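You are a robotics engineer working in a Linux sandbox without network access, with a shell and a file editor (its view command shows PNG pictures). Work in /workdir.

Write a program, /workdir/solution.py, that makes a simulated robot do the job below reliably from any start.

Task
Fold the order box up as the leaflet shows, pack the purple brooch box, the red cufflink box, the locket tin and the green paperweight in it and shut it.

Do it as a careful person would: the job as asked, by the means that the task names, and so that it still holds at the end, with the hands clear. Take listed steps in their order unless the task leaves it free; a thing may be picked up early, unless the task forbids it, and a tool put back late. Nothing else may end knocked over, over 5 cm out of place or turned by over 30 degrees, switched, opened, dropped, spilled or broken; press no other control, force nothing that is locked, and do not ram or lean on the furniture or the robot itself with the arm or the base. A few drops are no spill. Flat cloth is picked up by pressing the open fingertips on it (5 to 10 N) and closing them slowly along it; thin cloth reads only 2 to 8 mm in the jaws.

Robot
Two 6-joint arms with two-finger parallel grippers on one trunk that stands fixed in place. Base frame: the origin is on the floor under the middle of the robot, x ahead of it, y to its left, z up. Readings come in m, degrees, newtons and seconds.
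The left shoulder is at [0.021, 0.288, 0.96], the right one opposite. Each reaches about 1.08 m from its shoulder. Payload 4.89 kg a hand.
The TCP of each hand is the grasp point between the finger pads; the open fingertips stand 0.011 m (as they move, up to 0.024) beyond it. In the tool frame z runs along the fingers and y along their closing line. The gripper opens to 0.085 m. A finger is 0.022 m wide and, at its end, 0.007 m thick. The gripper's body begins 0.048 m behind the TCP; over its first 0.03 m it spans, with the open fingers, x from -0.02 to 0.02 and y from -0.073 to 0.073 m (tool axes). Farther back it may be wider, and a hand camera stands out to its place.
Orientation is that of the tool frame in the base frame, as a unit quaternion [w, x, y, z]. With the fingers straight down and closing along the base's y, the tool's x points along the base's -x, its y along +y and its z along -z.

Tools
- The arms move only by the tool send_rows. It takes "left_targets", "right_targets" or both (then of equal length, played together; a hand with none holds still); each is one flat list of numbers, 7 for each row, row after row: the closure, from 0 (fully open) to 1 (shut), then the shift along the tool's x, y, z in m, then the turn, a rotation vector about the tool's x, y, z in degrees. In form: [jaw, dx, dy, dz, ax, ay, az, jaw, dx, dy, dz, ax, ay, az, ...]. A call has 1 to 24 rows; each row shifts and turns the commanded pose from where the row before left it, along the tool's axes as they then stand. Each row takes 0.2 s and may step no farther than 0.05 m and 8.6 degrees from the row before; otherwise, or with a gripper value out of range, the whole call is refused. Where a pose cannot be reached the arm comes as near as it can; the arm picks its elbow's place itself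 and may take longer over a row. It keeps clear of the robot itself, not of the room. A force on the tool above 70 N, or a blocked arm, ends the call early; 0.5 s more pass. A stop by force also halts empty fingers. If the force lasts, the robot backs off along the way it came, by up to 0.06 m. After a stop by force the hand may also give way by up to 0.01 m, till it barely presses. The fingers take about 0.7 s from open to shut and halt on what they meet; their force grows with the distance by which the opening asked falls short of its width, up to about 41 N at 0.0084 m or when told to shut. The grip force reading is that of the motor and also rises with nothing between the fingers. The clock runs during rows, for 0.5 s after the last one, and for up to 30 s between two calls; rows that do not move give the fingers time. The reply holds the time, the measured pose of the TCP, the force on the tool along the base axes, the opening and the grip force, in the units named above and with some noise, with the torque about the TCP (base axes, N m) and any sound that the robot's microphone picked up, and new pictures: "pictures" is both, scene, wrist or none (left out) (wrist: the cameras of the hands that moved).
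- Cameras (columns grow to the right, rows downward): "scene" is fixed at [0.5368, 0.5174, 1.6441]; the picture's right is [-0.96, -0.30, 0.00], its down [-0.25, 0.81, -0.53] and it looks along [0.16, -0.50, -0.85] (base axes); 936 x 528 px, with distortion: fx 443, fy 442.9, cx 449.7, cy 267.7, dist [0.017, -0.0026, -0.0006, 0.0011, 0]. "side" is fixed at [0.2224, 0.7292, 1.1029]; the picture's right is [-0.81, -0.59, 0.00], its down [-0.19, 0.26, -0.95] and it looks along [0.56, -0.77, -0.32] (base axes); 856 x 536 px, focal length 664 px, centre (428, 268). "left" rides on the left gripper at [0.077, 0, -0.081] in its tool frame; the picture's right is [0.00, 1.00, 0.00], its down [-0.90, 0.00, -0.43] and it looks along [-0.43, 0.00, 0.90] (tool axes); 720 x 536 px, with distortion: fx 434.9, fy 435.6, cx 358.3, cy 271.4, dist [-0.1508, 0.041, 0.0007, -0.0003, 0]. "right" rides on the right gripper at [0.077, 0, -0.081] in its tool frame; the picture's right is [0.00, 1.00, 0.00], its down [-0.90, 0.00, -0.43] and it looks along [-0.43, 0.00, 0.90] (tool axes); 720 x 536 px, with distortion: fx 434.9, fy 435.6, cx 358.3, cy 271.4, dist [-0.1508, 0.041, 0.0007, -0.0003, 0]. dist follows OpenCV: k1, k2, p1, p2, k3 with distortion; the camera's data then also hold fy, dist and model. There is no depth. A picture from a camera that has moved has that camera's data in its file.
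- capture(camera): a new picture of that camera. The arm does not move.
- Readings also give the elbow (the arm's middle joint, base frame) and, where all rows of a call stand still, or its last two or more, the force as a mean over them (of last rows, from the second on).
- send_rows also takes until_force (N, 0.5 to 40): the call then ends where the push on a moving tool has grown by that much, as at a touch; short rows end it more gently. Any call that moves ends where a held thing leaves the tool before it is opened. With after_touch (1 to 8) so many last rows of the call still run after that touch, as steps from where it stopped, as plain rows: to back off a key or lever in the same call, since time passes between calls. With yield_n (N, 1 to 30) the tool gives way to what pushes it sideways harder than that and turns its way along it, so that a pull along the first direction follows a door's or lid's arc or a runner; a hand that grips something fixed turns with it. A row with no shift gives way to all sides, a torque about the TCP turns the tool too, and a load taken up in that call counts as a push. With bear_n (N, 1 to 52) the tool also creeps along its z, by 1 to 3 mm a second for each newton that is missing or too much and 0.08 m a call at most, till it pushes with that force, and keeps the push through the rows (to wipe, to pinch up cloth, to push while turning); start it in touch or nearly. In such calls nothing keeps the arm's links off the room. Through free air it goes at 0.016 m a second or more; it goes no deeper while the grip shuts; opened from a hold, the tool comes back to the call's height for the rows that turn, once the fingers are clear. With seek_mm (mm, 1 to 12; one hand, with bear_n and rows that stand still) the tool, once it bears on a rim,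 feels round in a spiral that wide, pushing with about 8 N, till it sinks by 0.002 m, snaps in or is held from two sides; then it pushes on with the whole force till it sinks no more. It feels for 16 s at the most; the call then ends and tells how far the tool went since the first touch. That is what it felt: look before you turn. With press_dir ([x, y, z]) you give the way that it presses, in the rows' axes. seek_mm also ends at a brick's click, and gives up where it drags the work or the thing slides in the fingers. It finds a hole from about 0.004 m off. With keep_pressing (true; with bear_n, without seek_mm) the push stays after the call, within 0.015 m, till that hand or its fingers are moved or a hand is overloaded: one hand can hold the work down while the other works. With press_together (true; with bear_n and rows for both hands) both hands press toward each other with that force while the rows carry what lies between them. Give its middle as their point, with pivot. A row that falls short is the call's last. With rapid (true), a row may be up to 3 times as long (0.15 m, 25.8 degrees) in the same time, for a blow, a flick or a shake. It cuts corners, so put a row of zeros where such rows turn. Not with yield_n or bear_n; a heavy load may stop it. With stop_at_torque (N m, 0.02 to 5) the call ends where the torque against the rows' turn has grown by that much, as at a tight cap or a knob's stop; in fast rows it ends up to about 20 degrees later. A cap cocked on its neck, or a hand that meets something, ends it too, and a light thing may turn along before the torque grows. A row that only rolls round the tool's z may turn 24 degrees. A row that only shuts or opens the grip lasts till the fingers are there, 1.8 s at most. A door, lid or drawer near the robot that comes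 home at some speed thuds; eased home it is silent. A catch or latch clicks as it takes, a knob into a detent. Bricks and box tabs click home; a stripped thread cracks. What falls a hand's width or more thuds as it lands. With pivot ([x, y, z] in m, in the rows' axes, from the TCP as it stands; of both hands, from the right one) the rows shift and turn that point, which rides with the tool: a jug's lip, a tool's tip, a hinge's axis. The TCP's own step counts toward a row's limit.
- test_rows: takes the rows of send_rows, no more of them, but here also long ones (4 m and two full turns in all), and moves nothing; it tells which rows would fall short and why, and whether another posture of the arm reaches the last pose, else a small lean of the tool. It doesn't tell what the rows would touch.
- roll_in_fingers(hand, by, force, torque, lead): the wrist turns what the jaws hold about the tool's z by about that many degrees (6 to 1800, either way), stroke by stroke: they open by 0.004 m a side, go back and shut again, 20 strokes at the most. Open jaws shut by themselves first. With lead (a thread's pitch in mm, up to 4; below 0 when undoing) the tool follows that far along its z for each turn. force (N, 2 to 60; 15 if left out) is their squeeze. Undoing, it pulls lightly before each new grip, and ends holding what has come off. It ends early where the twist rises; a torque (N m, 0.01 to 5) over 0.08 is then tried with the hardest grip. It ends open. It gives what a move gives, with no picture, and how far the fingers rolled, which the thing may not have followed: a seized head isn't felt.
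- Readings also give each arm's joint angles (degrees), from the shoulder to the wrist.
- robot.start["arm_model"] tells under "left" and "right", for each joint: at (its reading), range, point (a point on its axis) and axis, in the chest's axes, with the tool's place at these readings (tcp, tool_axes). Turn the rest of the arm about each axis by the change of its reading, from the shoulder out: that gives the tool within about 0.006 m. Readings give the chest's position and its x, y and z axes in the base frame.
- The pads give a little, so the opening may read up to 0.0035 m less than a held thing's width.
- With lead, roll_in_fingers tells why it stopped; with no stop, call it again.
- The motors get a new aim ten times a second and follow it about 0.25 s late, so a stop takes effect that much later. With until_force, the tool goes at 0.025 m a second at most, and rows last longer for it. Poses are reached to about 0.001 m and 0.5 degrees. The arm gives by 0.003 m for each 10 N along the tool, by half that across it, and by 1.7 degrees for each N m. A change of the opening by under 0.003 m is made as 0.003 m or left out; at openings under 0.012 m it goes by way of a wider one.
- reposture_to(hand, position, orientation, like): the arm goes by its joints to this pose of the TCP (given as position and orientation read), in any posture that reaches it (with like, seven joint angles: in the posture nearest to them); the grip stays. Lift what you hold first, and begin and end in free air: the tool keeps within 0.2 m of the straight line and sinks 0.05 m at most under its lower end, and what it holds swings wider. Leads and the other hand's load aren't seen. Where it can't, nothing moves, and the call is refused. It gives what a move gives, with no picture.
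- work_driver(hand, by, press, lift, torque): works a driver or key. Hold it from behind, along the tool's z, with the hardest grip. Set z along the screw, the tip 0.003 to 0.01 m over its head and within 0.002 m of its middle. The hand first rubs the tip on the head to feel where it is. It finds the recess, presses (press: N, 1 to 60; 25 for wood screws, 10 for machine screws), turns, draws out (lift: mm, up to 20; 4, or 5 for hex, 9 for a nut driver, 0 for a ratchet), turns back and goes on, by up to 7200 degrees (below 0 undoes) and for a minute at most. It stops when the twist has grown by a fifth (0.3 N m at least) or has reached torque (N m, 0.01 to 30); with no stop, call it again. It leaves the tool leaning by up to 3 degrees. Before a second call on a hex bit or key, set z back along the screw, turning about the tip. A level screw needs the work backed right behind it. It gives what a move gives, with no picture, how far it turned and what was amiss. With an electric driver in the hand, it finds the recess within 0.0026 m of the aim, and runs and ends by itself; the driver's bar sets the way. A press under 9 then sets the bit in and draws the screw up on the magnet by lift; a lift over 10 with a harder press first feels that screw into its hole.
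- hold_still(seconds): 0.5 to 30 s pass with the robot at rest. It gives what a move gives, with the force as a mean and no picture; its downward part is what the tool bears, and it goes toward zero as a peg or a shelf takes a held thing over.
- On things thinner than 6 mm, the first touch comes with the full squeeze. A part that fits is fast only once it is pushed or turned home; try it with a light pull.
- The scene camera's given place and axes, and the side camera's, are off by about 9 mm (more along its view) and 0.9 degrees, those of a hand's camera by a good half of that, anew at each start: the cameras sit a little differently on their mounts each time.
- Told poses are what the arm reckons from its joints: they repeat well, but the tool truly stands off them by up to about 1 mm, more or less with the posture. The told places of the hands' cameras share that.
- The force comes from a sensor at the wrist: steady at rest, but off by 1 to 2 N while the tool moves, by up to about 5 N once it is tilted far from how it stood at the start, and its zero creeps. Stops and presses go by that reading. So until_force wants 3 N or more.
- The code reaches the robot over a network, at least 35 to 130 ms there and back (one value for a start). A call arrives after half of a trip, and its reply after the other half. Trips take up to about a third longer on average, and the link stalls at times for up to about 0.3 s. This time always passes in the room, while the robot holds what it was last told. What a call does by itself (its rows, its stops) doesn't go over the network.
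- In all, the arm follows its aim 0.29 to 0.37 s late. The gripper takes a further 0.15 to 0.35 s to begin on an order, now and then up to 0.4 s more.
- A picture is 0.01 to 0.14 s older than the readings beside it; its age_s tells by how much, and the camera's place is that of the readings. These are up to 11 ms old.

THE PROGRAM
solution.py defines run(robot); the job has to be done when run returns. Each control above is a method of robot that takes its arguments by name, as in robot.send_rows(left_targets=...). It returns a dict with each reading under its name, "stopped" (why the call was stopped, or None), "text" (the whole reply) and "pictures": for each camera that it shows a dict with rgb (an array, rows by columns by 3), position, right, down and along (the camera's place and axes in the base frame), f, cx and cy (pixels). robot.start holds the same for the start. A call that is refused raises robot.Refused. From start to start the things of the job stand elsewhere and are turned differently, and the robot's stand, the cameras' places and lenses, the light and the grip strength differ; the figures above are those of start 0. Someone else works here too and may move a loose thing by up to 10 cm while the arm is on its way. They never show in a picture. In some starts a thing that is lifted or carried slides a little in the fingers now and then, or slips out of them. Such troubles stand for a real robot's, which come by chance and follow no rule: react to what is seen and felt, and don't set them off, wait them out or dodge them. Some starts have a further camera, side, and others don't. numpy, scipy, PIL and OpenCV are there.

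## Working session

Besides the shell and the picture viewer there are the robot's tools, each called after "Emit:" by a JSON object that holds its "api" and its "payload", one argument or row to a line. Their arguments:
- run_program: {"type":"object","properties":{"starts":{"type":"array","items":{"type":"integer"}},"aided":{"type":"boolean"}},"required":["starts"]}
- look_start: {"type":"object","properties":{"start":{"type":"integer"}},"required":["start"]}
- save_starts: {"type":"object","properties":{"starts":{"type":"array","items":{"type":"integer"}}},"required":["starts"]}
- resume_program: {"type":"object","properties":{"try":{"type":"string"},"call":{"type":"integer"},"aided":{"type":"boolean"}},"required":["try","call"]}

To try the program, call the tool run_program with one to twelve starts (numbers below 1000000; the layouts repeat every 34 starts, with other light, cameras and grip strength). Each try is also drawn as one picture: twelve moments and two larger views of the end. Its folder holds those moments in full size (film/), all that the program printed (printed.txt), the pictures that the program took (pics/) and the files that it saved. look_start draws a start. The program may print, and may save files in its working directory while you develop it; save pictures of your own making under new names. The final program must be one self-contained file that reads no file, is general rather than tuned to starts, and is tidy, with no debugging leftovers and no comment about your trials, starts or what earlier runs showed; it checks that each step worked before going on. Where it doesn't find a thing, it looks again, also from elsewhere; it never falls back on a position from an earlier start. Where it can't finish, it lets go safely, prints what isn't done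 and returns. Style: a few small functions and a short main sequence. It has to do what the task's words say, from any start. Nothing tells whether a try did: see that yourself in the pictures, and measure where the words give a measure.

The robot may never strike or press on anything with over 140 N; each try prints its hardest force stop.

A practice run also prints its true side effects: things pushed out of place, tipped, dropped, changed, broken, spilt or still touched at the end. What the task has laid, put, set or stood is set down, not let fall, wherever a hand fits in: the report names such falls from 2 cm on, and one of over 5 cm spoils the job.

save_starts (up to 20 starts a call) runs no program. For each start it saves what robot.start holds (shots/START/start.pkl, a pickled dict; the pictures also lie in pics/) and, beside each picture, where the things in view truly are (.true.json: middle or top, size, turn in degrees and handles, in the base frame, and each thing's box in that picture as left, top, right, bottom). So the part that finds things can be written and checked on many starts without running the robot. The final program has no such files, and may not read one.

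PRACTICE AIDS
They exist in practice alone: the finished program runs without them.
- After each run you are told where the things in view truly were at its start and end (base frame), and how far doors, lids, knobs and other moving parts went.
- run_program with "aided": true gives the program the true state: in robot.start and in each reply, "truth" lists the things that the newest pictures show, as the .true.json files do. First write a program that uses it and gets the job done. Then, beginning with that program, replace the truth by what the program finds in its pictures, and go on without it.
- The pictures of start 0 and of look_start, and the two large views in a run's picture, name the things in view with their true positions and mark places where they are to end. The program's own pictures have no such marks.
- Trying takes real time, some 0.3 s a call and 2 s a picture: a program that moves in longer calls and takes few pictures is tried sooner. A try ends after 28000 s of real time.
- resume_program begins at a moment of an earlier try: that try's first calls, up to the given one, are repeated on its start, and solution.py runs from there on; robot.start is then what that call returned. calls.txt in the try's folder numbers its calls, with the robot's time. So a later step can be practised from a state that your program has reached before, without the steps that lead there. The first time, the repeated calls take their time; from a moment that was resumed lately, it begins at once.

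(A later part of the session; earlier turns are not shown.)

Emit:
{"api": "run_program", "payload": {
  "starts": [177,178,179,180]
}}

```text
start 177: the program ran to its end; ended at 765 s after 286 calls; force stops 0; side effects: none; picture: runs/051_start177/film.png
truly, at the start (base frame, m): order box middle [0.777, 0.195, 0.741], turned 22.0 degrees; purple brooch box middle [0.926, -0.122, 0.762], turned -82.0 degrees; order box inside top [0.777, 0.196, 0.743], turned 22.0 degrees; red cufflink box middle [0.843, -0.219, 0.762], turned -92.0 degrees; locket tin middle [0.933, -0.212, 0.761], turned -86.0 degrees; green paperweight middle [0.836, -0.129, 0.762], turned -86.0 degrees; order box left back ear middle [0.625, 0.251, 0.741], turned to 0.0 degrees (shut 90.0, open 0.0); order box left lid wing middle [0.593, 0.357, 0.741], turned to 0.0 degrees (shut 90.0, open 0.0); order box left side middle [0.667, 0.149, 0.741], turned to 0.0 degrees (shut 90.0, open 0.0); order box back wall middle [0.735, 0.297, 0.741], turned to -0.0 degrees (shut 90.0, open 0.0); order box lid middle [0.695, 0.395, 0.741], turned to -0.0 degrees (shut 90.0, open 0.0); order box left front ear middle [0.71, 0.045, 0.741], turned to -0.0 degrees (shut 90.0, open 0.0); order box lid flap middle [0.656, 0.489, 0.741], turned to 0.0 degrees (shut 90.0, open 0.0)
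truly, at the end (base frame, m): order box middle [0.74, 0.03, 0.741], turned 0.0 degrees; purple brooch box middle [0.706, 0.063, 0.753], turned 1.0 degrees; order box inside top [0.74, 0.031, 0.743], turned 0.0 degrees; red cufflink box middle [0.707, 0.003, 0.753], turned -90.0 degrees; locket tin middle [0.774, 0.003, 0.752], turned -69.0 degrees; green paperweight middle [0.772, 0.065, 0.753], turned -60.0 degrees; order box left lid wing middle [0.652, 0.034, 0.771], turned to 96.4 degrees (shut 90.0, open 0.0); order box left side middle [0.646, 0.03, 0.766], turned to 90.3 degrees (shut 90.0, open 0.0); order box left back ear middle [0.673, 0.113, 0.766], turned to 89.4 degrees (shut 90.0, open 0.0); order box left front ear middle [0.675, -0.054, 0.766], turned to 89.6 degrees (shut 90.0, open 0.0); order box lid middle [0.74, 0.037, 0.79], turned to 92.8 degrees (shut 90.0, open 0.0); order box wall top middle [0.74, -0.054, 0.791], turned to 82.4 degrees (shut 90.0, open 0.0); order box lid flap middle [0.74, -0.046, 0.77], turned to 86.9 degrees (shut 90.0, open 0.0); order box inner wall middle [0.74, -0.05, 0.767], turned to 96.7 degrees (shut 90.0, open 0.0); order box back wall middle [0.74, 0.117, 0.766], turned to 87.4 degrees (shut 90.0, open 0.0); order box front wall middle [0.74, -0.057, 0.766], turned to 89.5 degrees (shut 90.0, open 0.0)
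truly, parts that move: order box left back ear turns from 90 (shut) to 0 (open) degrees: 0 at the start, -56.7 to 162.9 on the way, 89.4 at the end; order box left lid wing turns from 90 (shut) to 0 (open) degrees: 0 at the start, -0.3 to 162.1 on the way, 96.4 at the end; order box left side turns from 90 (shut) to 0 (open) degrees: 0 at the start, -0.1 to 154.1 on the way, 90.3 at the end; order box back wall turns from 90 (shut) to 0 (open) degrees: -0 at the start, -0 to 90.6 on the way, 87.4 at the end; order box lid turns from 90 (shut) to 0 (open) degrees: -0 at the start, -0.9 to 92.8 on the way, 92.8 at the end; order box left front ear turns from 90 (shut) to 0 (open) degrees: -0 at the start, -56.8 to 159.8 on the way, 89.6 at the end; order box lid flap turns from 90 (shut) to 0 (open) degrees: 0 at the start, 0 to 100.2 on the way, 86.9 at the end; order box right lid wing turns from 90 (shut) to 0 (open) degrees: 0 at the start, 0 to 163.9 on the way, 97.5 at the end
The box is folded, packed and shut.

start 178: the program ran to its end; ended at 730 s after 285 calls; force stops 0; side effects: none; picture: runs/051_start178/film.png
truly, at the start (base frame, m): order box middle [0.769, 0.215, 0.741], turned 24.0 degrees; purple brooch box middle [0.816, -0.163, 0.762], turned -153.0 degrees; order box inside top [0.768, 0.216, 0.743], turned 24.0 degrees; red cufflink box middle [0.698, -0.116, 0.762], turned -163.0 degrees; locket tin middle [0.733, -0.199, 0.761], turned -157.0 degrees; green paperweight middle [0.78, -0.081, 0.762], turned -157.0 degrees; brown project board middle [0.757, -0.14, 0.746], turned -157.0 degrees; order box left back ear middle [0.615, 0.269, 0.741], turned to 0.0 degrees (shut 90.0, open 0.0); order box left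 lid wing middle [0.58, 0.373, 0.741], turned to 0.0 degrees (shut 90.0, open 0.0); order box back wall middle [0.724, 0.317, 0.741], turned to -0.0 degrees (shut 90.0, open 0.0); order box left side middle [0.659, 0.167, 0.741], turned to 0.0 degrees (shut 90.0, open 0.0); order box lid middle [0.682, 0.414, 0.741], turned to -0.0 degrees (shut 90.0, open 0.0); order box lid flap middle [0.641, 0.507, 0.741], turned to 0.0 degrees (shut 90.0, open 0.0); order box right back ear middle [0.833, 0.364, 0.741], turned to 0.0 degrees (shut 90.0, open 0.0); order box left front ear middle [0.704, 0.064, 0.741], turned to -0.0 degrees (shut 90.0, open 0.0); order box right lid wing middle [0.78, 0.46, 0.741], turned to 0.0 degrees (shut 90.0, open 0.0)
truly, at the end (base frame, m): order box middle [0.687, 0.097, 0.741], turned 0.0 degrees; purple brooch box middle [0.653, 0.131, 0.753], turned -89.0 degrees; order box inside top [0.687, 0.098, 0.743], turned 0.0 degrees; red cufflink box middle [0.655, 0.068, 0.753], turned -90.0 degrees; locket tin middle [0.722, 0.069, 0.752], turned -137.0 degrees; green paperweight middle [0.72, 0.132, 0.753], turned -144.0 degrees; order box left lid wing middle [0.6, 0.1, 0.772], turned to 98.3 degrees (shut 90.0, open 0.0); order box left side middle [0.593, 0.096, 0.766], turned to 90.6 degrees (shut 90.0, open 0.0); order box left back ear middle [0.62, 0.18, 0.766], turned to 89.5 degrees (shut 90.0, open 0.0); order box left front ear middle [0.623, 0.013, 0.766], turned to 89.6 degrees (shut 90.0, open 0.0); order box lid middle [0.687, 0.104, 0.791], turned to 92.5 degrees (shut 90.0, open 0.0); order box wall top middle [0.688, 0.013, 0.791], turned to 83.5 degrees (shut 90.0, open 0.0); order box lid flap middle [0.688, 0.021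, 0.771], turned to 87.1 degrees (shut 90.0, open 0.0); order box inner wall middle [0.688, 0.017, 0.767], turned to 95.6 degrees (shut 90.0, open 0.0); order box back wall middle [0.687, 0.184, 0.766], turned to 87.4 degrees (shut 90.0, open 0.0); order box front wall middle [0.688, 0.01, 0.766], turned to 89.5 degrees (shut 90.0, open 0.0)
truly, parts that move: order box left back ear turns from 90 (shut) to 0 (open) degrees: 0 at the start, -61.1 to 162.6 on the way, 89.5 at the end; order box left lid wing turns from 90 (shut) to 0 (open) degrees: 0 at the start, -0.1 to 165.3 on the way, 98.3 at the end; order box back wall turns from 90 (shut) to 0 (open) degrees: -0 at the start, -0.1 to 90.6 on the way, 87.4 at the end; order box left side turns from 90 (shut) to 0 (open) degrees: 0 at the start, -0.1 to 155.4 on the way, 90.6 at the end; order box lid turns from 90 (shut) to 0 (open) degrees: -0 at the start, -0.9 to 92.5 on the way, 92.5 at the end; order box lid flap turns from 90 (shut) to 0 (open) degrees: 0 at the start, 0 to 98.7 on the way, 87.1 at the end; order box right back ear turns from 90 (shut) to 0 (open) degrees: 0 at the start, -65.7 to 161.4 on the way, 89.5 at the end; order box left front ear turns from 90 (shut) to 0 (open) degrees: -0 at the start, -61.1 to 161.1 on the way, 89.6 at the end
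The box is folded, packed and shut.

start 179: the program ran to its end; ended at 724 s after 276 calls; force stops 0; side effects: none; picture: runs/051_start179/film.png
truly, at the start (base frame, m): order box middle [0.791, 0.186, 0.741], turned -35.0 degrees; purple brooch box middle [0.642, -0.212, 0.762], turned 99.0 degrees; order box inside top [0.792, 0.187, 0.743], turned -35.0 degrees; red cufflink box middle [0.724, -0.116, 0.762], turned 89.0 degrees; locket tin middle [0.635, -0.123, 0.761], turned 95.0 degrees; green paperweight middle [0.731, -0.205, 0.762], turned 95.0 degrees; brown project board middle [0.683, -0.164, 0.746], turned 95.0 degrees; order box left front ear middle [0.629, 0.163, 0.741], turned to -0.0 degrees (shut 90.0, open 0.0); order box left side middle [0.694, 0.255, 0.741], turned to 0.0 degrees (shut 90.0, open 0.0); order box inner wall middle [0.695, 0.05, 0.741], turned to -0.0 degrees (shut 90.0, open 0.0); order box wall top middle [0.711, 0.073, 0.741], turned to -0.0 degrees (shut 90.0, open 0.0); order box front wall middle [0.727, 0.095, 0.741], turned to -0.0 degrees (shut 90.0, open 0.0); order box left back ear middle [0.759, 0.345, 0.741], turned to 0.0 degrees (shut 90.0, open 0.0); order box right front ear middle [0.823, 0.026, 0.741], turned to -0.0 degrees (shut 90.0, open 0.0)
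truly, at the end (base frame, m): order box middle [0.693, 0.157, 0.741], turned -1.0 degrees; purple brooch box middle [0.66, 0.19, 0.753], turned 90.0 degrees; order box inside top [0.693, 0.158, 0.743], turned -1.0 degrees; red cufflink box middle [0.66, 0.13, 0.753], turned 89.0 degrees; locket tin middle [0.727, 0.128, 0.752], turned 106.0 degrees; green paperweight middle [0.726, 0.189, 0.753], turned 107.0 degrees; order box left lid wing middle [0.605, 0.162, 0.771], turned to 96.6 degrees (shut 90.0, open 0.0); order box left side middle [0.599, 0.158, 0.766], turned to 91.0 degrees (shut 90.0, open 0.0); order box left back ear middle [0.628, 0.241, 0.765], turned to 89.5 degrees (shut 90.0, open 0.0); order box left front ear middle [0.627, 0.074, 0.765], turned to 89.6 degrees (shut 90.0, open 0.0); order box lid middle [0.693, 0.164, 0.79], turned to 92.8 degrees (shut 90.0, open 0.0); order box wall top middle [0.692, 0.073, 0.791], turned to 84.8 degrees (shut 90.0, open 0.0); brown project board middle [0.683, -0.164, 0.746], turned 95.0 degrees; order box lid flap middle [0.692, 0.081, 0.77], turned to 86.9 degrees (shut 90.0, open 0.0); order box back wall middle [0.694, 0.244, 0.766], turned to 87.5 degrees (shut 90.0, open 0.0); order box inner wall middle [0.692, 0.077, 0.767], turned to 94.4 degrees (shut 90.0, open 0.0)
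truly, parts that move: order box left front ear turns from 90 (shut) to 0 (open) degrees: -0 at the start, -56.4 to 158.1 on the way, 89.6 at the end; order box left side turns from 90 (shut) to 0 (open) degrees: 0 at the start, 0 to 154 on the way, 91 at the end; order box inner wall turns from 90 (shut) to 0 (open) degrees: -0 at the start, -0 to 107.2 on the way, 94.4 at the end; order box wall top turns from 90 (shut) to 0 (open) degrees: -0 at the start, -0.2 to 98.5 on the way, 84.8 at the end; order box front wall turns from 90 (shut) to 0 (open) degrees: -0 at the start, -0.2 to 90.5 on the way, 89.4 at the end; order box left back ear turns from 90 (shut) to 0 (open) degrees: 0 at the start, -56.4 to 160.1 on the way, 89.5 at the end; order box right front ear turns from 90 (shut) to 0 (open) degrees: -0 at the start, -65.3 to 158.8 on the way, 89.6 at the end; order box left lid wing turns from 90 (shut) to 0 (open) degrees: 0 at the start, -0.4 to 162.9 on the way, 96.6 at the end
The box is folded, packed and shut.

start 180: the program ran to its end; ended at 766 s after 289 calls; force stops 0; side effects: none; picture: runs/051_start180/film.png
truly, at the start (base frame, m): order box middle [0.724, 0.112, 0.741], turned 6.0 degrees; purple brooch box middle [0.76, -0.159, 0.762], turned -84.0 degrees; order box inside top [0.724, 0.114, 0.743], turned 6.0 degrees; red cufflink box middle [0.672, -0.252, 0.762], turned -94.0 degrees; locket tin middle [0.762, -0.249, 0.761], turned -88.0 degrees; green paperweight middle [0.67, -0.162, 0.762], turned -88.0 degrees; order box left side middle [0.605, 0.101, 0.741], turned to 0.0 degrees (shut 90.0, open 0.0); order box left back ear middle [0.594, 0.211, 0.741], turned to 0.0 degrees (shut 90.0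, open 0.0); order box left front ear middle [0.616, -0.011, 0.741], turned to -0.0 degrees (shut 90.0, open 0.0); order box back wall middle [0.713, 0.223, 0.741], turned to -0.0 degrees (shut 90.0, open 0.0); order box left lid wing middle [0.594, 0.321, 0.741], turned to 0.0 degrees (shut 90.0, open 0.0); order box front wall middle [0.735, 0.002, 0.741], turned to -0.0 degrees (shut 90.0, open 0.0); order box wall top middle [0.737, -0.026, 0.741], turned to -0.0 degrees (shut 90.0, open 0.0); order box inner wall middle [0.74, -0.053, 0.741], turned to -0.0 degrees (shut 90.0, open 0.0); order box lid middle [0.702, 0.329, 0.741], turned to 0.0 degrees (shut 90.0, open 0.0); brown project board middle [0.716, -0.205, 0.746], turned -88.0 degrees
truly, at the end (base frame, m): order box middle [0.692, 0.122, 0.741], turned 1.0 degrees; purple brooch box middle [0.658, 0.157, 0.753], turned -89.0 degrees; order box inside top [0.692, 0.124, 0.743], turned 1.0 degrees; red cufflink box middle [0.658, 0.096, 0.753], turned 2.0 degrees; locket tin middle [0.727, 0.096, 0.752], turned -71.0 degrees; green paperweight middle [0.725, 0.158, 0.753], turned -61.0 degrees; order box left lid wing middle [0.604, 0.124, 0.771], turned to 96.0 degrees (shut 90.0, open 0.0); order box left side middle [0.598, 0.12, 0.766], turned to 90.9 degrees (shut 90.0, open 0.0); order box left back ear middle [0.624, 0.204, 0.766], turned to 89.5 degrees (shut 90.0, open 0.0); order box left front ear middle [0.629, 0.038, 0.766], turned to 89.6 degrees (shut 90.0, open 0.0); order box lid middle [0.692, 0.129, 0.79], turned to 92.7 degrees (shut 90.0, open 0.0); brown project board middle [0.716, -0.205, 0.746], turned -88.0 degrees; order box wall top middle [0.693, 0.039, 0.791], turned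 to 85.6 degrees (shut 90.0, open 0.0); order box lid flap middle [0.693, 0.047, 0.77], turned to 86.9 degrees (shut 90.0, open 0.0); order box inner wall middle [0.693, 0.043, 0.767], turned to 93.6 degrees (shut 90.0, open 0.0); order box back wall middle [0.69, 0.21, 0.766], turned to 87.4 degrees (shut 90.0, open 0.0)
truly, parts that move: order box left side turns from 90 (shut) to 0 (open) degrees: 0 at the start, -0.2 to 154 on the way, 90.9 at the end; order box left back ear turns from 90 (shut) to 0 (open) degrees: 0 at the start, -56.5 to 162.1 on the way, 89.5 at the end; order box left front ear turns from 90 (shut) to 0 (open) degrees: -0 at the start, -56.6 to 161.1 on the way, 89.6 at the end; order box back wall turns from 90 (shut) to 0 (open) degrees: -0 at the start, -0 to 90.6 on the way, 87.4 at the end; order box left lid wing turns from 90 (shut) to 0 (open) degrees: 0 at the start, -0.1 to 161.9 on the way, 96 at the end; order box front wall turns from 90 (shut) to 0 (open) degrees: -0 at the start, -0.3 to 90.5 on the way, 89.4 at the end; order box wall top turns from 90 (shut) to 0 (open) degrees: -0 at the start, -0.3 to 98.6 on the way, 85.6 at the end; order box inner wall turns from 90 (shut) to 0 (open) degrees: -0 at the start, -0 to 108.4 on the way, 93.6 at the end
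The box is folded, packed and shut.
```

Emit:
{"api": "run_program", "payload": {
  "starts": [183,185,187,189]
}}

```text
start 183: the program ran to its end; ended at 753 s after 285 calls; force stops 0; side effects: none; picture: runs/052_start183/film.png
truly, at the start (base frame, m): order box middle [0.786, 0.167, 0.741], turned 2.0 degrees; purple brooch box middle [0.824, -0.218, 0.762], turned 116.0 degrees; order box inside top [0.786, 0.168, 0.743], turned 2.0 degrees; red cufflink box middle [0.875, -0.101, 0.762], turned 106.0 degrees; locket tin middle [0.791, -0.134, 0.761], turned 112.0 degrees; green paperweight middle [0.908, -0.185, 0.762], turned 112.0 degrees; order box left side middle [0.667, 0.162, 0.741], turned to 0.0 degrees (shut 90.0, open 0.0); order box left front ear middle [0.672, 0.049, 0.741], turned to -0.0 degrees (shut 90.0, open 0.0); order box left back ear middle [0.663, 0.272, 0.741], turned to 0.0 degrees (shut 90.0, open 0.0); brown project board middle [0.849, -0.159, 0.746], turned 112.0 degrees; order box left lid wing middle [0.668, 0.382, 0.741], turned to 0.0 degrees (shut 90.0, open 0.0); order box front wall middle [0.791, 0.056, 0.741], turned to -0.0 degrees (shut 90.0, open 0.0); order box back wall middle [0.781, 0.278, 0.741], turned to -0.0 degrees (shut 90.0, open 0.0); order box wall top middle [0.792, 0.028, 0.741], turned to -0.0 degrees (shut 90.0, open 0.0); order box inner wall middle [0.793, 0.0, 0.741], turned to -0.0 degrees (shut 90.0, open 0.0)
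truly, at the end (base frame, m): order box middle [0.742, 0.063, 0.741], turned 0.0 degrees; purple brooch box middle [0.708, 0.097, 0.753], turned -180.0 degrees; order box inside top [0.742, 0.064, 0.743], turned 0.0 degrees; red cufflink box middle [0.709, 0.034, 0.753], turned 90.0 degrees; locket tin middle [0.776, 0.034, 0.752], turned 139.0 degrees; green paperweight middle [0.775, 0.096, 0.753], turned 128.0 degrees; order box left lid wing middle [0.654, 0.066, 0.772], turned to 94.9 degrees (shut 90.0, open 0.0); order box left side middle [0.648, 0.062, 0.766], turned to 90.6 degrees (shut 90.0, open 0.0); order box left back ear middle [0.675, 0.145, 0.766], turned to 89.5 degrees (shut 90.0, open 0.0); order box left front ear middle [0.678, -0.021, 0.766], turned to 89.6 degrees (shut 90.0, open 0.0); order box lid middle [0.742, 0.07, 0.791], turned to 92.3 degrees (shut 90.0, open 0.0); order box wall top middle [0.743, -0.021, 0.791], turned to 81.9 degrees (shut 90.0, open 0.0); order box lid flap middle [0.743, -0.013, 0.771], turned to 87.3 degrees (shut 90.0, open 0.0); order box inner wall middle [0.743, -0.017, 0.767], turned to 97.2 degrees (shut 90.0, open 0.0); order box back wall middle [0.741, 0.15, 0.766], turned to 87.4 degrees (shut 90.0, open 0.0); order box front wall middle [0.743, -0.024, 0.766], turned to 89.5 degrees (shut 90.0, open 0.0)
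truly, parts that move: order box left side turns from 90 (shut) to 0 (open) degrees: 0 at the start, -0.3 to 155.7 on the way, 90.6 at the end; order box left front ear turns from 90 (shut) to 0 (open) degrees: -0 at the start, -62.1 to 159.2 on the way, 89.6 at the end; order box left back ear turns from 90 (shut) to 0 (open) degrees: 0 at the start, -62 to 163.6 on the way, 89.5 at the end; order box left lid wing turns from 90 (shut) to 0 (open) degrees: 0 at the start, -0.1 to 160.3 on the way, 94.9 at the end; order box front wall turns from 90 (shut) to 0 (open) degrees: -0 at the start, -0.2 to 90.5 on the way, 89.5 at the end; order box back wall turns from 90 (shut) to 0 (open) degrees: -0 at the start, -0.2 to 90.6 on the way, 87.4 at the end; order box wall top turns from 90 (shut) to 0 (open) degrees: -0 at the start, -0.4 to 98.6 on the way, 81.9 at the end; order box inner wall turns from 90 (shut) to 0 (open) degrees: -0 at the start, -0 to 109.7 on the way, 97.2 at the end
The box is folded, packed and shut.

start 185: the program ran to its end; ended at 709 s after 271 calls; force stops 0; side effects: none; picture: runs/052_start185/film.png
truly, at the start (base frame, m): order box middle [0.803, 0.111, 0.741], turned -15.0 degrees; purple brooch box middle [0.789, -0.282, 0.762], turned 105.0 degrees; order box inside top [0.803, 0.113, 0.743], turned -15.0 degrees; red cufflink box middle [0.861, -0.177, 0.762], turned 95.0 degrees; locket tin middle [0.773, -0.193, 0.761], turned 101.0 degrees; green paperweight middle [0.878, -0.265, 0.762], turned 101.0 degrees; order box left back ear middle [0.716, 0.248, 0.741], turned to 0.0 degrees (shut 90.0, open 0.0); order box left side middle [0.688, 0.141, 0.741], turned to 0.0 degrees (shut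 90.0, open 0.0); order box left lid wing middle [0.754, 0.352, 0.741], turned to 0.0 degrees (shut 90.0, open 0.0); order box left front ear middle [0.659, 0.033, 0.741], turned to -0.0 degrees (shut 90.0, open 0.0); order box back wall middle [0.831, 0.219, 0.741], turned to -0.0 degrees (shut 90.0, open 0.0); brown project board middle [0.825, -0.229, 0.746], turned 101.0 degrees; order box lid middle [0.858, 0.321, 0.741], turned to 0.0 degrees (shut 90.0, open 0.0); order box front wall middle [0.775, 0.003, 0.741], turned to -0.0 degrees (shut 90.0, open 0.0); order box wall top middle [0.767, -0.023, 0.741], turned to -0.0 degrees (shut 90.0, open 0.0)
truly, at the end (base frame, m): order box middle [0.693, 0.102, 0.741], turned 0.0 degrees; purple brooch box middle [0.658, 0.138, 0.753], turned 91.0 degrees; order box inside top [0.693, 0.104, 0.743], turned 0.0 degrees; red cufflink box middle [0.66, 0.073, 0.753], turned 90.0 degrees; locket tin middle [0.727, 0.074, 0.752], turned 119.0 degrees; green paperweight middle [0.725, 0.136, 0.753], turned 120.0 degrees; order box left lid wing middle [0.605, 0.107, 0.769], turned to 97.1 degrees (shut 90.0, open 0.0); order box left side middle [0.599, 0.102, 0.766], turned to 91.3 degrees (shut 90.0, open 0.0); order box left back ear middle [0.626, 0.186, 0.765], turned to 89.5 degrees (shut 90.0, open 0.0); order box left front ear middle [0.628, 0.019, 0.765], turned to 89.6 degrees (shut 90.0, open 0.0); order box lid middle [0.693, 0.109, 0.788], turned to 94.3 degrees (shut 90.0, open 0.0); order box wall top middle [0.693, 0.019, 0.791], turned to 87.2 degrees (shut 90.0, open 0.0); order box lid flap middle [0.693, 0.027, 0.765], turned to 85.4 degrees (shut 90.0, open 0.0); order box inner wall middle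 [0.693, 0.023, 0.767], turned to 92.0 degrees (shut 90.0, open 0.0); order box back wall middle [0.693, 0.19, 0.766], turned to 87.6 degrees (shut 90.0, open 0.0); order box front wall middle [0.693, 0.015, 0.766], turned to 89.4 degrees (shut 90.0, open 0.0)
truly, parts that move: order box left back ear turns from 90 (shut) to 0 (open) degrees: 0 at the start, -57.1 to 162.7 on the way, 89.5 at the end; order box left side turns from 90 (shut) to 0 (open) degrees: 0 at the start, 0 to 154.2 on the way, 91.3 at the end; order box left lid wing turns from 90 (shut) to 0 (open) degrees: 0 at the start, -0.3 to 164.3 on the way, 97.1 at the end; order box left front ear turns from 90 (shut) to 0 (open) degrees: -0 at the start, -57.1 to 159 on the way, 89.6 at the end; order box back wall turns from 90 (shut) to 0 (open) degrees: -0 at the start, -0.2 to 90.6 on the way, 87.6 at the end; order box lid turns from 90 (shut) to 0 (open) degrees: 0 at the start, -0.9 to 94.3 on the way, 94.3 at the end; order box front wall turns from 90 (shut) to 0 (open) degrees: -0 at the start, -0.3 to 90.4 on the way, 89.4 at the end; order box wall top turns from 90 (shut) to 0 (open) degrees: -0 at the start, -0.5 to 97.9 on the way, 87.2 at the end
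The box is folded, packed and shut.

start 187: the program ran to its end; ended at 738 s after 282 calls; force stops 0; side effects: none; picture: runs/052_start187/film.png
truly, at the start (base frame, m): order box middle [0.845, 0.166, 0.741], turned -11.0 degrees; purple brooch box middle [0.811, -0.262, 0.762], turned 38.0 degrees; order box inside top [0.845, 0.167, 0.743], turned -11.0 degrees; red cufflink box middle [0.935, -0.286, 0.762], turned 28.0 degrees; locket tin middle [0.885, -0.212, 0.761], turned 34.0 degrees; green paperweight middle [0.861, -0.336, 0.762], turned 34.0 degrees; order box left side middle [0.728, 0.189, 0.741], turned to 0.0 degrees (shut 90.0, open 0.0); order box left back ear middle [0.75, 0.298, 0.741], turned to 0.0 degrees (shut 90.0, open 0.0); order box left front ear middle [0.706, 0.079, 0.741], turned to -0.0 degrees (shut 90.0, open 0.0); order box left lid wing middle [0.781, 0.403, 0.741], turned to 0.0 degrees (shut 90.0, open 0.0); order box back wall middle [0.866, 0.275, 0.741], turned to -0.0 degrees (shut 90.0, open 0.0); order box front wall middle [0.823, 0.057, 0.741], turned to -0.0 degrees (shut 90.0, open 0.0); order box wall top middle [0.817, 0.029, 0.741], turned to -0.0 degrees (shut 90.0, open 0.0); order box inner wall middle [0.812, 0.002, 0.741], turned to -0.0 degrees (shut 90.0, open 0.0); order box lid middle [0.887, 0.379, 0.741], turned to 0.0 degrees (shut 90.0, open 0.0)
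truly, at the end (base frame, m): order box middle [0.738, 0.035, 0.741], turned 1.0 degrees; purple brooch box middle [0.705, 0.071, 0.753], turned 91.0 degrees; order box inside top [0.738, 0.037, 0.743], turned 1.0 degrees; red cufflink box middle [0.706, 0.01, 0.753], turned 91.0 degrees; locket tin middle [0.772, 0.012, 0.752], turned 49.0 degrees; green paperweight middle [0.772, 0.073, 0.753], turned 62.0 degrees; order box left lid wing middle [0.651, 0.038, 0.771], turned to 96.8 degrees (shut 90.0, open 0.0); order box left side middle [0.644, 0.034, 0.766], turned to 90.5 degrees (shut 90.0, open 0.0); order box left back ear middle [0.671, 0.118, 0.766], turned to 89.5 degrees (shut 90.0, open 0.0); order box left front ear middle [0.674, -0.049, 0.766], turned to 89.6 degrees (shut 90.0, open 0.0); order box lid middle [0.738, 0.042, 0.79], turned to 92.8 degrees (shut 90.0, open 0.0); order box wall top middle [0.739, -0.049, 0.791], turned to 85.7 degrees (shut 90.0, open 0.0); order box lid flap middle [0.739, -0.04, 0.77], turned to 86.8 degrees (shut 90.0, open 0.0); order box inner wall middle [0.739, -0.045, 0.767], turned to 93.5 degrees (shut 90.0, open 0.0); order box back wall middle [0.737, 0.123, 0.766], turned to 87.5 degrees (shut 90.0, open 0.0); order box front wall middle [0.739, -0.052, 0.766], turned to 89.4 degrees (shut 90.0, open 0.0)
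truly, parts that move: order box left side turns from 90 (shut) to 0 (open) degrees: 0 at the start, 0 to 156.3 on the way, 90.5 at the end; order box left back ear turns from 90 (shut) to 0 (open) degrees: 0 at the start, -63.8 to 162.6 on the way, 89.5 at the end; order box left front ear turns from 90 (shut) to 0 (open) degrees: -0 at the start, -63.8 to 159 on the way, 89.6 at the end; order box left lid wing turns from 90 (shut) to 0 (open) degrees: 0 at the start, -0.5 to 162.6 on the way, 96.8 at the end; order box back wall turns from 90 (shut) to 0 (open) degrees: -0 at the start, -0 to 90.6 on the way, 87.5 at the end; order box front wall turns from 90 (shut) to 0 (open) degrees: -0 at the start, -0.3 to 90.5 on the way, 89.4 at the end; order box wall top turns from 90 (shut) to 0 (open) degrees: -0 at the start, -0.3 to 98.4 on the way, 85.7 at the end; order box inner wall turns from 90 (shut) to 0 (open) degrees: -0 at the start, -0 to 108.4 on the way, 93.5 at the end
The box is folded, packed and shut.

start 189: the program ran to its end; ended at 734 s after 282 calls; force stops 0; side effects: none; picture: runs/052_start189/film.png
truly, at the start (base frame, m): order box middle [0.746, 0.034, 0.741], turned -2.0 degrees; purple brooch box middle [0.78, -0.343, 0.762], turned 94.0 degrees; order box inside top [0.746, 0.036, 0.743], turned -2.0 degrees; red cufflink box middle [0.871, -0.253, 0.762], turned 84.0 degrees; locket tin middle [0.781, -0.253, 0.761], turned 90.0 degrees; green paperweight middle [0.87, -0.343, 0.762], turned 90.0 degrees; order box left back ear middle [0.631, 0.148, 0.741], turned to 0.0 degrees (shut 90.0, open 0.0); order box left lid wing middle [0.644, 0.258, 0.741], turned to 0.0 degrees (shut 90.0, open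 0.0); order box left side middle [0.627, 0.038, 0.741], turned to -0.0 degrees (shut 90.0, open 0.0); order box back wall middle [0.75, 0.145, 0.741], turned to -0.0 degrees (shut 90.0, open 0.0); brown project board middle [0.825, -0.298, 0.746], turned 90.0 degrees; order box lid middle [0.753, 0.251, 0.741], turned to 0.0 degrees (shut 90.0, open 0.0); order box left front ear middle [0.624, -0.075, 0.741], turned to -0.0 degrees (shut 90.0, open 0.0); order box lid flap middle [0.756, 0.353, 0.741], turned to 0.0 degrees (shut 90.0, open 0.0); order box front wall middle [0.743, -0.077, 0.741], turned to -0.0 degrees (shut 90.0, open 0.0); order box right back ear middle [0.868, 0.141, 0.741], turned to 0.0 degrees (shut 90.0, open 0.0)
truly, at the end (base frame, m): order box middle [0.741, 0.031, 0.741], turned 1.0 degrees; purple brooch box middle [0.705, 0.064, 0.753], turned 92.0 degrees; order box inside top [0.741, 0.033, 0.743], turned 1.0 degrees; red cufflink box middle [0.707, 0.003, 0.753], turned 91.0 degrees; locket tin middle [0.775, 0.004, 0.752], turned 103.0 degrees; green paperweight middle [0.774, 0.066, 0.753], turned 104.0 degrees; order box left lid wing middle [0.654, 0.034, 0.771], turned to 97.0 degrees (shut 90.0, open 0.0); order box left side middle [0.647, 0.03, 0.766], turned to 90.6 degrees (shut 90.0, open 0.0); order box left back ear middle [0.673, 0.114, 0.766], turned to 89.5 degrees (shut 90.0, open 0.0); order box left front ear middle [0.678, -0.053, 0.766], turned to 89.6 degrees (shut 90.0, open 0.0); order box lid middle [0.741, 0.038, 0.79], turned to 92.7 degrees (shut 90.0, open 0.0); order box wall top middle [0.743, -0.052, 0.791], turned to 84.5 degrees (shut 90.0, open 0.0); order box lid flap middle [0.743, -0.044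, 0.77], turned to 87.0 degrees (shut 90.0, open 0.0); order box inner wall middle [0.743, -0.048, 0.767], turned to 94.7 degrees (shut 90.0, open 0.0); order box back wall middle [0.74, 0.119, 0.766], turned to 87.4 degrees (shut 90.0, open 0.0); order box front wall middle [0.743, -0.056, 0.766], turned to 89.4 degrees (shut 90.0, open 0.0)
truly, parts that move: order box left back ear turns from 90 (shut) to 0 (open) degrees: 0 at the start, -59.4 to 164.8 on the way, 89.5 at the end; order box left lid wing turns from 90 (shut) to 0 (open) degrees: 0 at the start, -0.4 to 163.7 on the way, 97 at the end; order box left side turns from 90 (shut) to 0 (open) degrees: -0 at the start, -0.2 to 154.9 on the way, 90.6 at the end; order box back wall turns from 90 (shut) to 0 (open) degrees: -0 at the start, -0.1 to 90.6 on the way, 87.4 at the end; order box lid turns from 90 (shut) to 0 (open) degrees: 0 at the start, -0.9 to 92.7 on the way, 92.7 at the end; order box left front ear turns from 90 (shut) to 0 (open) degrees: -0 at the start, -59.5 to 161.2 on the way, 89.6 at the end; order box lid flap turns from 90 (shut) to 0 (open) degrees: 0 at the start, 0 to 96.4 on the way, 87 at the end; order box front wall turns from 90 (shut) to 0 (open) degrees: -0 at the start, -0.3 to 90.5 on the way, 89.4 at the end
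The box is folded, packed and shut.
```

```bash
cd /workdir && cmp solution.py /tmp/final_v2.py && wc solution.py && ls
```

```text
 1194  7472 56289 solution.py
__pycache__
dev
pics
runs
shots
solution.py
src
start0
```

Emit:
{"api": "run_program", "payload": {
  "starts": [190,191,193,194]
}}

```text
start 190: the program ran to its end; ended at 774 s after 293 calls; force stops 0; side effects: none; picture: runs/053_start190/film.png
truly, at the start (base frame, m): order box middle [0.719, 0.188, 0.741], turned 17.0 degrees; purple brooch box middle [0.695, -0.173, 0.762], turned 23.0 degrees; order box inside top [0.718, 0.19, 0.743], turned 17.0 degrees; red cufflink box middle [0.809, -0.229, 0.762], turned 13.0 degrees; locket tin middle [0.78, -0.144, 0.761], turned 19.0 degrees; green paperweight middle [0.724, -0.258, 0.762], turned 19.0 degrees; order box back wall middle [0.686, 0.294, 0.741], turned to -0.0 degrees (shut 90.0, open 0.0); order box left back ear middle [0.572, 0.259, 0.741], turned to 0.0 degrees (shut 90.0, open 0.0); order box lid middle [0.654, 0.396, 0.741], turned to -0.0 degrees (shut 90.0, open 0.0); order box right back ear middle [0.799, 0.329, 0.741], turned to 0.0 degrees (shut 90.0, open 0.0); order box left side middle [0.605, 0.153, 0.741], turned to 0.0 degrees (shut 90.0, open 0.0); order box left lid wing middle [0.549, 0.366, 0.741], turned to 0.0 degrees (shut 90.0, open 0.0); order box right lid wing middle [0.757, 0.431, 0.741], turned to 0.0 degrees (shut 90.0, open 0.0); order box right side middle [0.832, 0.223, 0.741], turned to 0.0 degrees (shut 90.0, open 0.0); order box lid flap middle [0.624, 0.493, 0.741], turned to 0.0 degrees (shut 90.0, open 0.0); order box front wall middle [0.751, 0.082, 0.741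], turned to -0.0 degrees (shut 90.0, open 0.0)
truly, at the end (base frame, m): order box middle [0.693, 0.115, 0.741], turned 0.0 degrees; purple brooch box middle [0.66, 0.151, 0.753], turned 1.0 degrees; order box inside top [0.693, 0.117, 0.743], turned 0.0 degrees; red cufflink box middle [0.662, 0.088, 0.753], turned 90.0 degrees; locket tin middle [0.728, 0.088, 0.752], turned 35.0 degrees; green paperweight middle [0.727, 0.15, 0.753], turned 31.0 degrees; order box left lid wing middle [0.605, 0.118, 0.771], turned to 96.3 degrees (shut 90.0, open 0.0); order box left side middle [0.599, 0.114, 0.766], turned to 91.4 degrees (shut 90.0, open 0.0); order box left back ear middle [0.626, 0.198, 0.765], turned to 89.5 degrees (shut 90.0, open 0.0); order box left front ear middle [0.629, 0.031, 0.765], turned to 89.6 degrees (shut 90.0, open 0.0); order box lid middle [0.693, 0.122, 0.79], turned to 92.8 degrees (shut 90.0, open 0.0); order box wall top middle [0.693, 0.031, 0.791], turned to 85.1 degrees (shut 90.0, open 0.0); order box lid flap middle [0.693, 0.04, 0.77], turned to 86.9 degrees (shut 90.0, open 0.0); brown project board middle [0.752, -0.201, 0.746], turned 19.0 degrees; order box inner wall middle [0.693, 0.035, 0.767], turned to 94.1 degrees (shut 90.0, open 0.0); order box back wall middle [0.692, 0.203, 0.766], turned to 87.5 degrees (shut 90.0, open 0.0)
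truly, parts that move: order box back wall turns from 90 (shut) to 0 (open) degrees: -0 at the start, -0 to 90.6 on the way, 87.5 at the end; order box left back ear turns from 90 (shut) to 0 (open) degrees: 0 at the start, -69.6 to 162 on the way, 89.5 at the end; order box lid turns from 90 (shut) to 0 (open) degrees: -0 at the start, -0.9 to 92.8 on the way, 92.8 at the end; order box right back ear turns from 90 (shut) to 0 (open) degrees: 0 at the start, -65.9 to 162.5 on the way, 89.4 at the end; order box left side turns from 90 (shut) to 0 (open) degrees: 0 at the start, -0.1 to 158 on the way, 91.4 at the end; order box left lid wing turns from 90 (shut) to 0 (open) degrees: 0 at the start, -0.3 to 162.3 on the way, 96.3 at the end; order box right lid wing turns from 90 (shut) to 0 (open) degrees: 0 at the start, 0 to 164 on the way, 97.2 at the end; order box right side turns from 90 (shut) to 0 (open) degrees: 0 at the start, 0 to 156.9 on the way, 90.3 at the end
The box is folded, packed and shut.

start 191: the program ran to its end; ended at 756 s after 299 calls; force stops 0; side effects: none; picture: runs/053_start191/film.png
truly, at the start (base frame, m): order box middle [0.784, 0.268, 0.741], turned -30.0 degrees; purple brooch box middle [0.781, -0.07, 0.762], turned -21.0 degrees; order box inside top [0.785, 0.269, 0.743], turned -30.0 degrees; red cufflink box middle [0.824, -0.19, 0.762], turned -31.0 degrees; locket tin middle [0.862, -0.108, 0.761], turned -25.0 degrees; green paperweight middle [0.743, -0.152, 0.762], turned -25.0 degrees; order box left side middle [0.681, 0.328, 0.741], turned to 0.0 degrees (shut 90.0, open 0.0); order box left back ear middle [0.737, 0.423, 0.741], turned to 0.0 degrees (shut 90.0, open 0.0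); order box left front ear middle [0.625, 0.23, 0.741], turned to -0.0 degrees (shut 90.0, open 0.0); order box back wall middle [0.84, 0.364, 0.741], turned to -0.0 degrees (shut 90.0, open 0.0); order box front wall middle [0.728, 0.171, 0.741], turned to -0.0 degrees (shut 90.0, open 0.0); order box wall top middle [0.714, 0.147, 0.741], turned to -0.0 degrees (shut 90.0, open 0.0); order box left lid wing middle [0.801, 0.513, 0.741], turned to 0.0 degrees (shut 90.0, open 0.0); order box inner wall middle [0.701, 0.124, 0.741], turned to 0.0 degrees (shut 90.0, open 0.0); order box lid middle [0.894, 0.455, 0.741], turned to 0.0 degrees (shut 90.0, open 0.0); order box right side middle [0.887, 0.208, 0.741], turned to 0.0 degrees (shut 90.0, open 0.0)
truly, at the end (base frame, m): order box middle [0.739, 0.103, 0.741], turned 0.0 degrees; purple brooch box middle [0.706, 0.138, 0.753], turned 0.0 degrees; order box inside top [0.739, 0.105, 0.743], turned 0.0 degrees; red cufflink box middle [0.707, 0.077, 0.753], turned 90.0 degrees; locket tin middle [0.774, 0.077, 0.752], turned 2.0 degrees; green paperweight middle [0.773, 0.139, 0.753], turned -10.0 degrees; order box left lid wing middle [0.651, 0.108, 0.769], turned to 96.0 degrees (shut 90.0, open 0.0); order box left side middle [0.645, 0.103, 0.766], turned to 91.0 degrees (shut 90.0, open 0.0); order box left back ear middle [0.673, 0.187, 0.765], turned to 89.5 degrees (shut 90.0, open 0.0); order box left front ear middle [0.674, 0.02, 0.766], turned to 89.6 degrees (shut 90.0, open 0.0); order box lid middle [0.739, 0.11, 0.788], turned to 94.3 degrees (shut 90.0, open 0.0); order box wall top middle [0.739, 0.02, 0.791], turned to 82.6 degrees (shut 90.0, open 0.0); order box inner wall middle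 [0.739, 0.024, 0.767], turned to 96.5 degrees (shut 90.0, open 0.0); order box lid flap middle [0.739, 0.028, 0.765], turned to 85.4 degrees (shut 90.0, open 0.0); order box back wall middle [0.739, 0.191, 0.766], turned to 87.6 degrees (shut 90.0, open 0.0); order box front wall middle [0.739, 0.016, 0.766], turned to 89.5 degrees (shut 90.0, open 0.0)
truly, parts that move: order box left side turns from 90 (shut) to 0 (open) degrees: 0 at the start, 0 to 155.3 on the way, 91 at the end; order box left back ear turns from 90 (shut) to 0 (open) degrees: 0 at the start, -60.7 to 162.4 on the way, 89.5 at the end; order box left front ear turns from 90 (shut) to 0 (open) degrees: -0 at the start, -60.7 to 158.7 on the way, 89.6 at the end; order box back wall turns from 90 (shut) to 0 (open) degrees: -0 at the start, -0.1 to 90.6 on the way, 87.6 at the end; order box front wall turns from 90 (shut) to 0 (open) degrees: -0 at the start, -0.3 to 90.5 on the way, 89.5 at the end; order box wall top turns from 90 (shut) to 0 (open) degrees: -0 at the start, -0.3 to 98.4 on the way, 82.6 at the end; order box left lid wing turns from 90 (shut) to 0 (open) degrees: 0 at the start, -0.2 to 161.8 on the way, 96 at the end; order box inner wall turns from 90 (shut) to 0 (open) degrees: 0 at the start, 0 to 108.1 on the way, 96.5 at the end
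The box is folded, packed and shut.

start 193: the program ran to its end; ended at 740 s after 280 calls; force stops 0; side effects: none; picture: runs/053_start193/film.png
truly, at the start (base frame, m): order box middle [0.847, 0.176, 0.741], turned -13.0 degrees; purple brooch box middle [0.853, -0.234, 0.762], turned 11.0 degrees; order box inside top [0.847, 0.178, 0.743], turned -13.0 degrees; red cufflink box middle [0.954, -0.311, 0.762], turned 1.0 degrees; locket tin middle [0.942, -0.222, 0.761], turned 7.0 degrees; green paperweight middle [0.864, -0.323, 0.762], turned 7.0 degrees; order box left front ear middle [0.706, 0.093, 0.741], turned to -0.0 degrees (shut 90.0, open 0.0); order box left side middle [0.731, 0.202, 0.741], turned to 0.0 degrees (shut 90.0, open 0.0); order box left back ear middle [0.755, 0.31, 0.741], turned to 0.0 degrees (shut 90.0, open 0.0); order box front wall middle [0.823, 0.068, 0.741], turned to -0.0 degrees (shut 90.0, open 0.0); order box wall top middle [0.816, 0.041, 0.741], turned to -0.0 degrees (shut 90.0, open 0.0); order box inner wall middle [0.81, 0.014, 0.741], turned to -0.0 degrees (shut 90.0, open 0.0); brown project board middle [0.903, -0.273, 0.746], turned 7.0 degrees; order box back wall middle [0.871, 0.285, 0.741], turned to -0.0 degrees (shut 90.0, open 0.0); order box left lid wing middle [0.789, 0.415, 0.741], turned to 0.0 degrees (shut 90.0, open 0.0)
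truly, at the end (base frame, m): order box middle [0.739, 0.025, 0.741], turned 0.0 degrees; purple brooch box middle [0.702, 0.06, 0.753], turned 1.0 degrees; order box inside top [0.739, 0.027, 0.743], turned 0.0 degrees; red cufflink box middle [0.708, -0.003, 0.753], turned 90.0 degrees; locket tin middle [0.773, -0.004, 0.752], turned 21.0 degrees; green paperweight middle [0.769, 0.059, 0.753], turned 23.0 degrees; order box left lid wing middle [0.651, 0.029, 0.77], turned to 96.2 degrees (shut 90.0, open 0.0); order box left side middle [0.644, 0.024, 0.766], turned to 90.6 degrees (shut 90.0, open 0.0); order box left back ear middle [0.671, 0.108, 0.766], turned to 89.5 degrees (shut 90.0, open 0.0); order box left front ear middle [0.674, -0.059, 0.766], turned to 89.6 degrees (shut 90.0, open 0.0); order box lid middle [0.739, 0.032, 0.789], turned to 93.6 degrees (shut 90.0, open 0.0); order box wall top middle [0.739, -0.058, 0.791], turned to 83.9 degrees (shut 90.0, open 0.0); order box lid flap middle [0.739, -0.05, 0.767], turned to 86.1 degrees (shut 90.0, open 0.0); order box back wall middle [0.738, 0.113, 0.766], turned to 87.5 degrees (shut 90.0, open 0.0); order box inner wall middle [0.739, -0.055, 0.767], turned to 95.2 degrees (shut 90.0, open 0.0); order box front wall middle [0.739, -0.062, 0.766], turned to 89.4 degrees (shut 90.0, open 0.0)
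truly, parts that move: order box left front ear turns from 90 (shut) to 0 (open) degrees: -0 at the start, -56.9 to 159.7 on the way, 89.6 at the end; order box left side turns from 90 (shut) to 0 (open) degrees: 0 at the start, 0 to 154.1 on the way, 90.6 at the end; order box left back ear turns from 90 (shut) to 0 (open) degrees: 0 at the start, -56.8 to 163.4 on the way, 89.5 at the end; order box front wall turns from 90 (shut) to 0 (open) degrees: -0 at the start, -0.2 to 90.5 on the way, 89.4 at the end; order box wall top turns from 90 (shut) to 0 (open) degrees: -0 at the start, -0.3 to 98.6 on the way, 83.9 at the end; order box inner wall turns from 90 (shut) to 0 (open) degrees: -0 at the start, -0 to 102.9 on the way, 95.2 at the end; order box back wall turns from 90 (shut) to 0 (open) degrees: -0 at the start, -0 to 90.6 on the way, 87.5 at the end; order box left lid wing turns from 90 (shut) to 0 (open) degrees: 0 at the start, -0.3 to 161.9 on the way, 96.2 at the end
The box is folded, packed and shut.

start 194: the program ran to its end; ended at 766 s after 295 calls; force stops 0; side effects: none; picture: runs/053_start194/film.png
truly, at the start (base frame, m): order box middle [0.763, 0.097, 0.741], turned 0.0 degrees; purple brooch box middle [0.755, -0.257, 0.762], turned -25.0 degrees; order box inside top [0.763, 0.099, 0.743], turned 0.0 degrees; red cufflink box middle [0.789, -0.379, 0.762], turned -35.0 degrees; locket tin middle [0.833, -0.301, 0.761], turned -29.0 degrees; green paperweight middle [0.711, -0.335, 0.762], turned -29.0 degrees; order box left back ear middle [0.643, 0.207, 0.741], turned to 0.0 degrees (shut 90.0, open 0.0); order box left side middle [0.643, 0.096, 0.741], turned to 0.0 degrees (shut 90.0,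 open 0.0); order box back wall middle [0.762, 0.208, 0.741], turned to -0.0 degrees (shut 90.0, open 0.0); order box left lid wing middle [0.652, 0.317, 0.741], turned to 0.0 degrees (shut 90.0, open 0.0); order box left front ear middle [0.644, -0.016, 0.741], turned to -0.0 degrees (shut 90.0, open 0.0); order box lid middle [0.761, 0.314, 0.741], turned to 0.0 degrees (shut 90.0, open 0.0); brown project board middle [0.772, -0.318, 0.746], turned -29.0 degrees; order box front wall middle [0.763, -0.014, 0.741], turned to -0.0 degrees (shut 90.0, open 0.0); order box wall top middle [0.764, -0.042, 0.741], turned to -0.0 degrees (shut 90.0, open 0.0); order box right back ear middle [0.881, 0.209, 0.741], turned to 0.0 degrees (shut 90.0, open 0.0)
truly, at the end (base frame, m): order box middle [0.743, 0.031, 0.741], turned 0.0 degrees; purple brooch box middle [0.709, 0.066, 0.753], turned 1.0 degrees; order box inside top [0.743, 0.033, 0.743], turned 0.0 degrees; red cufflink box middle [0.713, 0.006, 0.753], turned 90.0 degrees; locket tin middle [0.777, 0.004, 0.752], turned -7.0 degrees; green paperweight middle [0.776, 0.067, 0.753], turned -12.0 degrees; order box left lid wing middle [0.655, 0.035, 0.77], turned to 97.1 degrees (shut 90.0, open 0.0); order box left side middle [0.649, 0.03, 0.766], turned to 91.2 degrees (shut 90.0, open 0.0); order box left back ear middle [0.676, 0.114, 0.765], turned to 89.5 degrees (shut 90.0, open 0.0); order box left front ear middle [0.679, -0.053, 0.765], turned to 89.6 degrees (shut 90.0, open 0.0); order box lid middle [0.743, 0.038, 0.789], turned to 93.8 degrees (shut 90.0, open 0.0); brown project board middle [0.772, -0.318, 0.746], turned -29.0 degrees; order box wall top middle [0.744, -0.052, 0.791], turned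 to 82.8 degrees (shut 90.0, open 0.0); order box lid flap middle [0.744, -0.044, 0.767], turned to 85.9 degrees (shut 90.0, open 0.0); order box inner wall middle [0.744, -0.048, 0.767], turned to 96.3 degrees (shut 90.0, open 0.0); order box back wall middle [0.742, 0.119, 0.766], turned to 87.5 degrees (shut 90.0, open 0.0)
truly, parts that move: order box left back ear turns from 90 (shut) to 0 (open) degrees: 0 at the start, -60.8 to 162.4 on the way, 89.5 at the end; order box left side turns from 90 (shut) to 0 (open) degrees: 0 at the start, -0.3 to 155.3 on the way, 91.2 at the end; order box back wall turns from 90 (shut) to 0 (open) degrees: -0 at the start, -0 to 90.6 on the way, 87.5 at the end; order box left lid wing turns from 90 (shut) to 0 (open) degrees: 0 at the start, -0.2 to 163.5 on the way, 97.1 at the end; order box left front ear turns from 90 (shut) to 0 (open) degrees: -0 at the start, -60.8 to 158.5 on the way, 89.6 at the end; order box lid turns from 90 (shut) to 0 (open) degrees: 0 at the start, -0.9 to 93.8 on the way, 93.8 at the end; order box front wall turns from 90 (shut) to 0 (open) degrees: -0 at the start, -0.3 to 90.5 on the way, 89.5 at the end; order box wall top turns from 90 (shut) to 0 (open) degrees: -0 at the start, -0.6 to 98.1 on the way, 82.8 at the end
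The box is folded, packed and shut.
```

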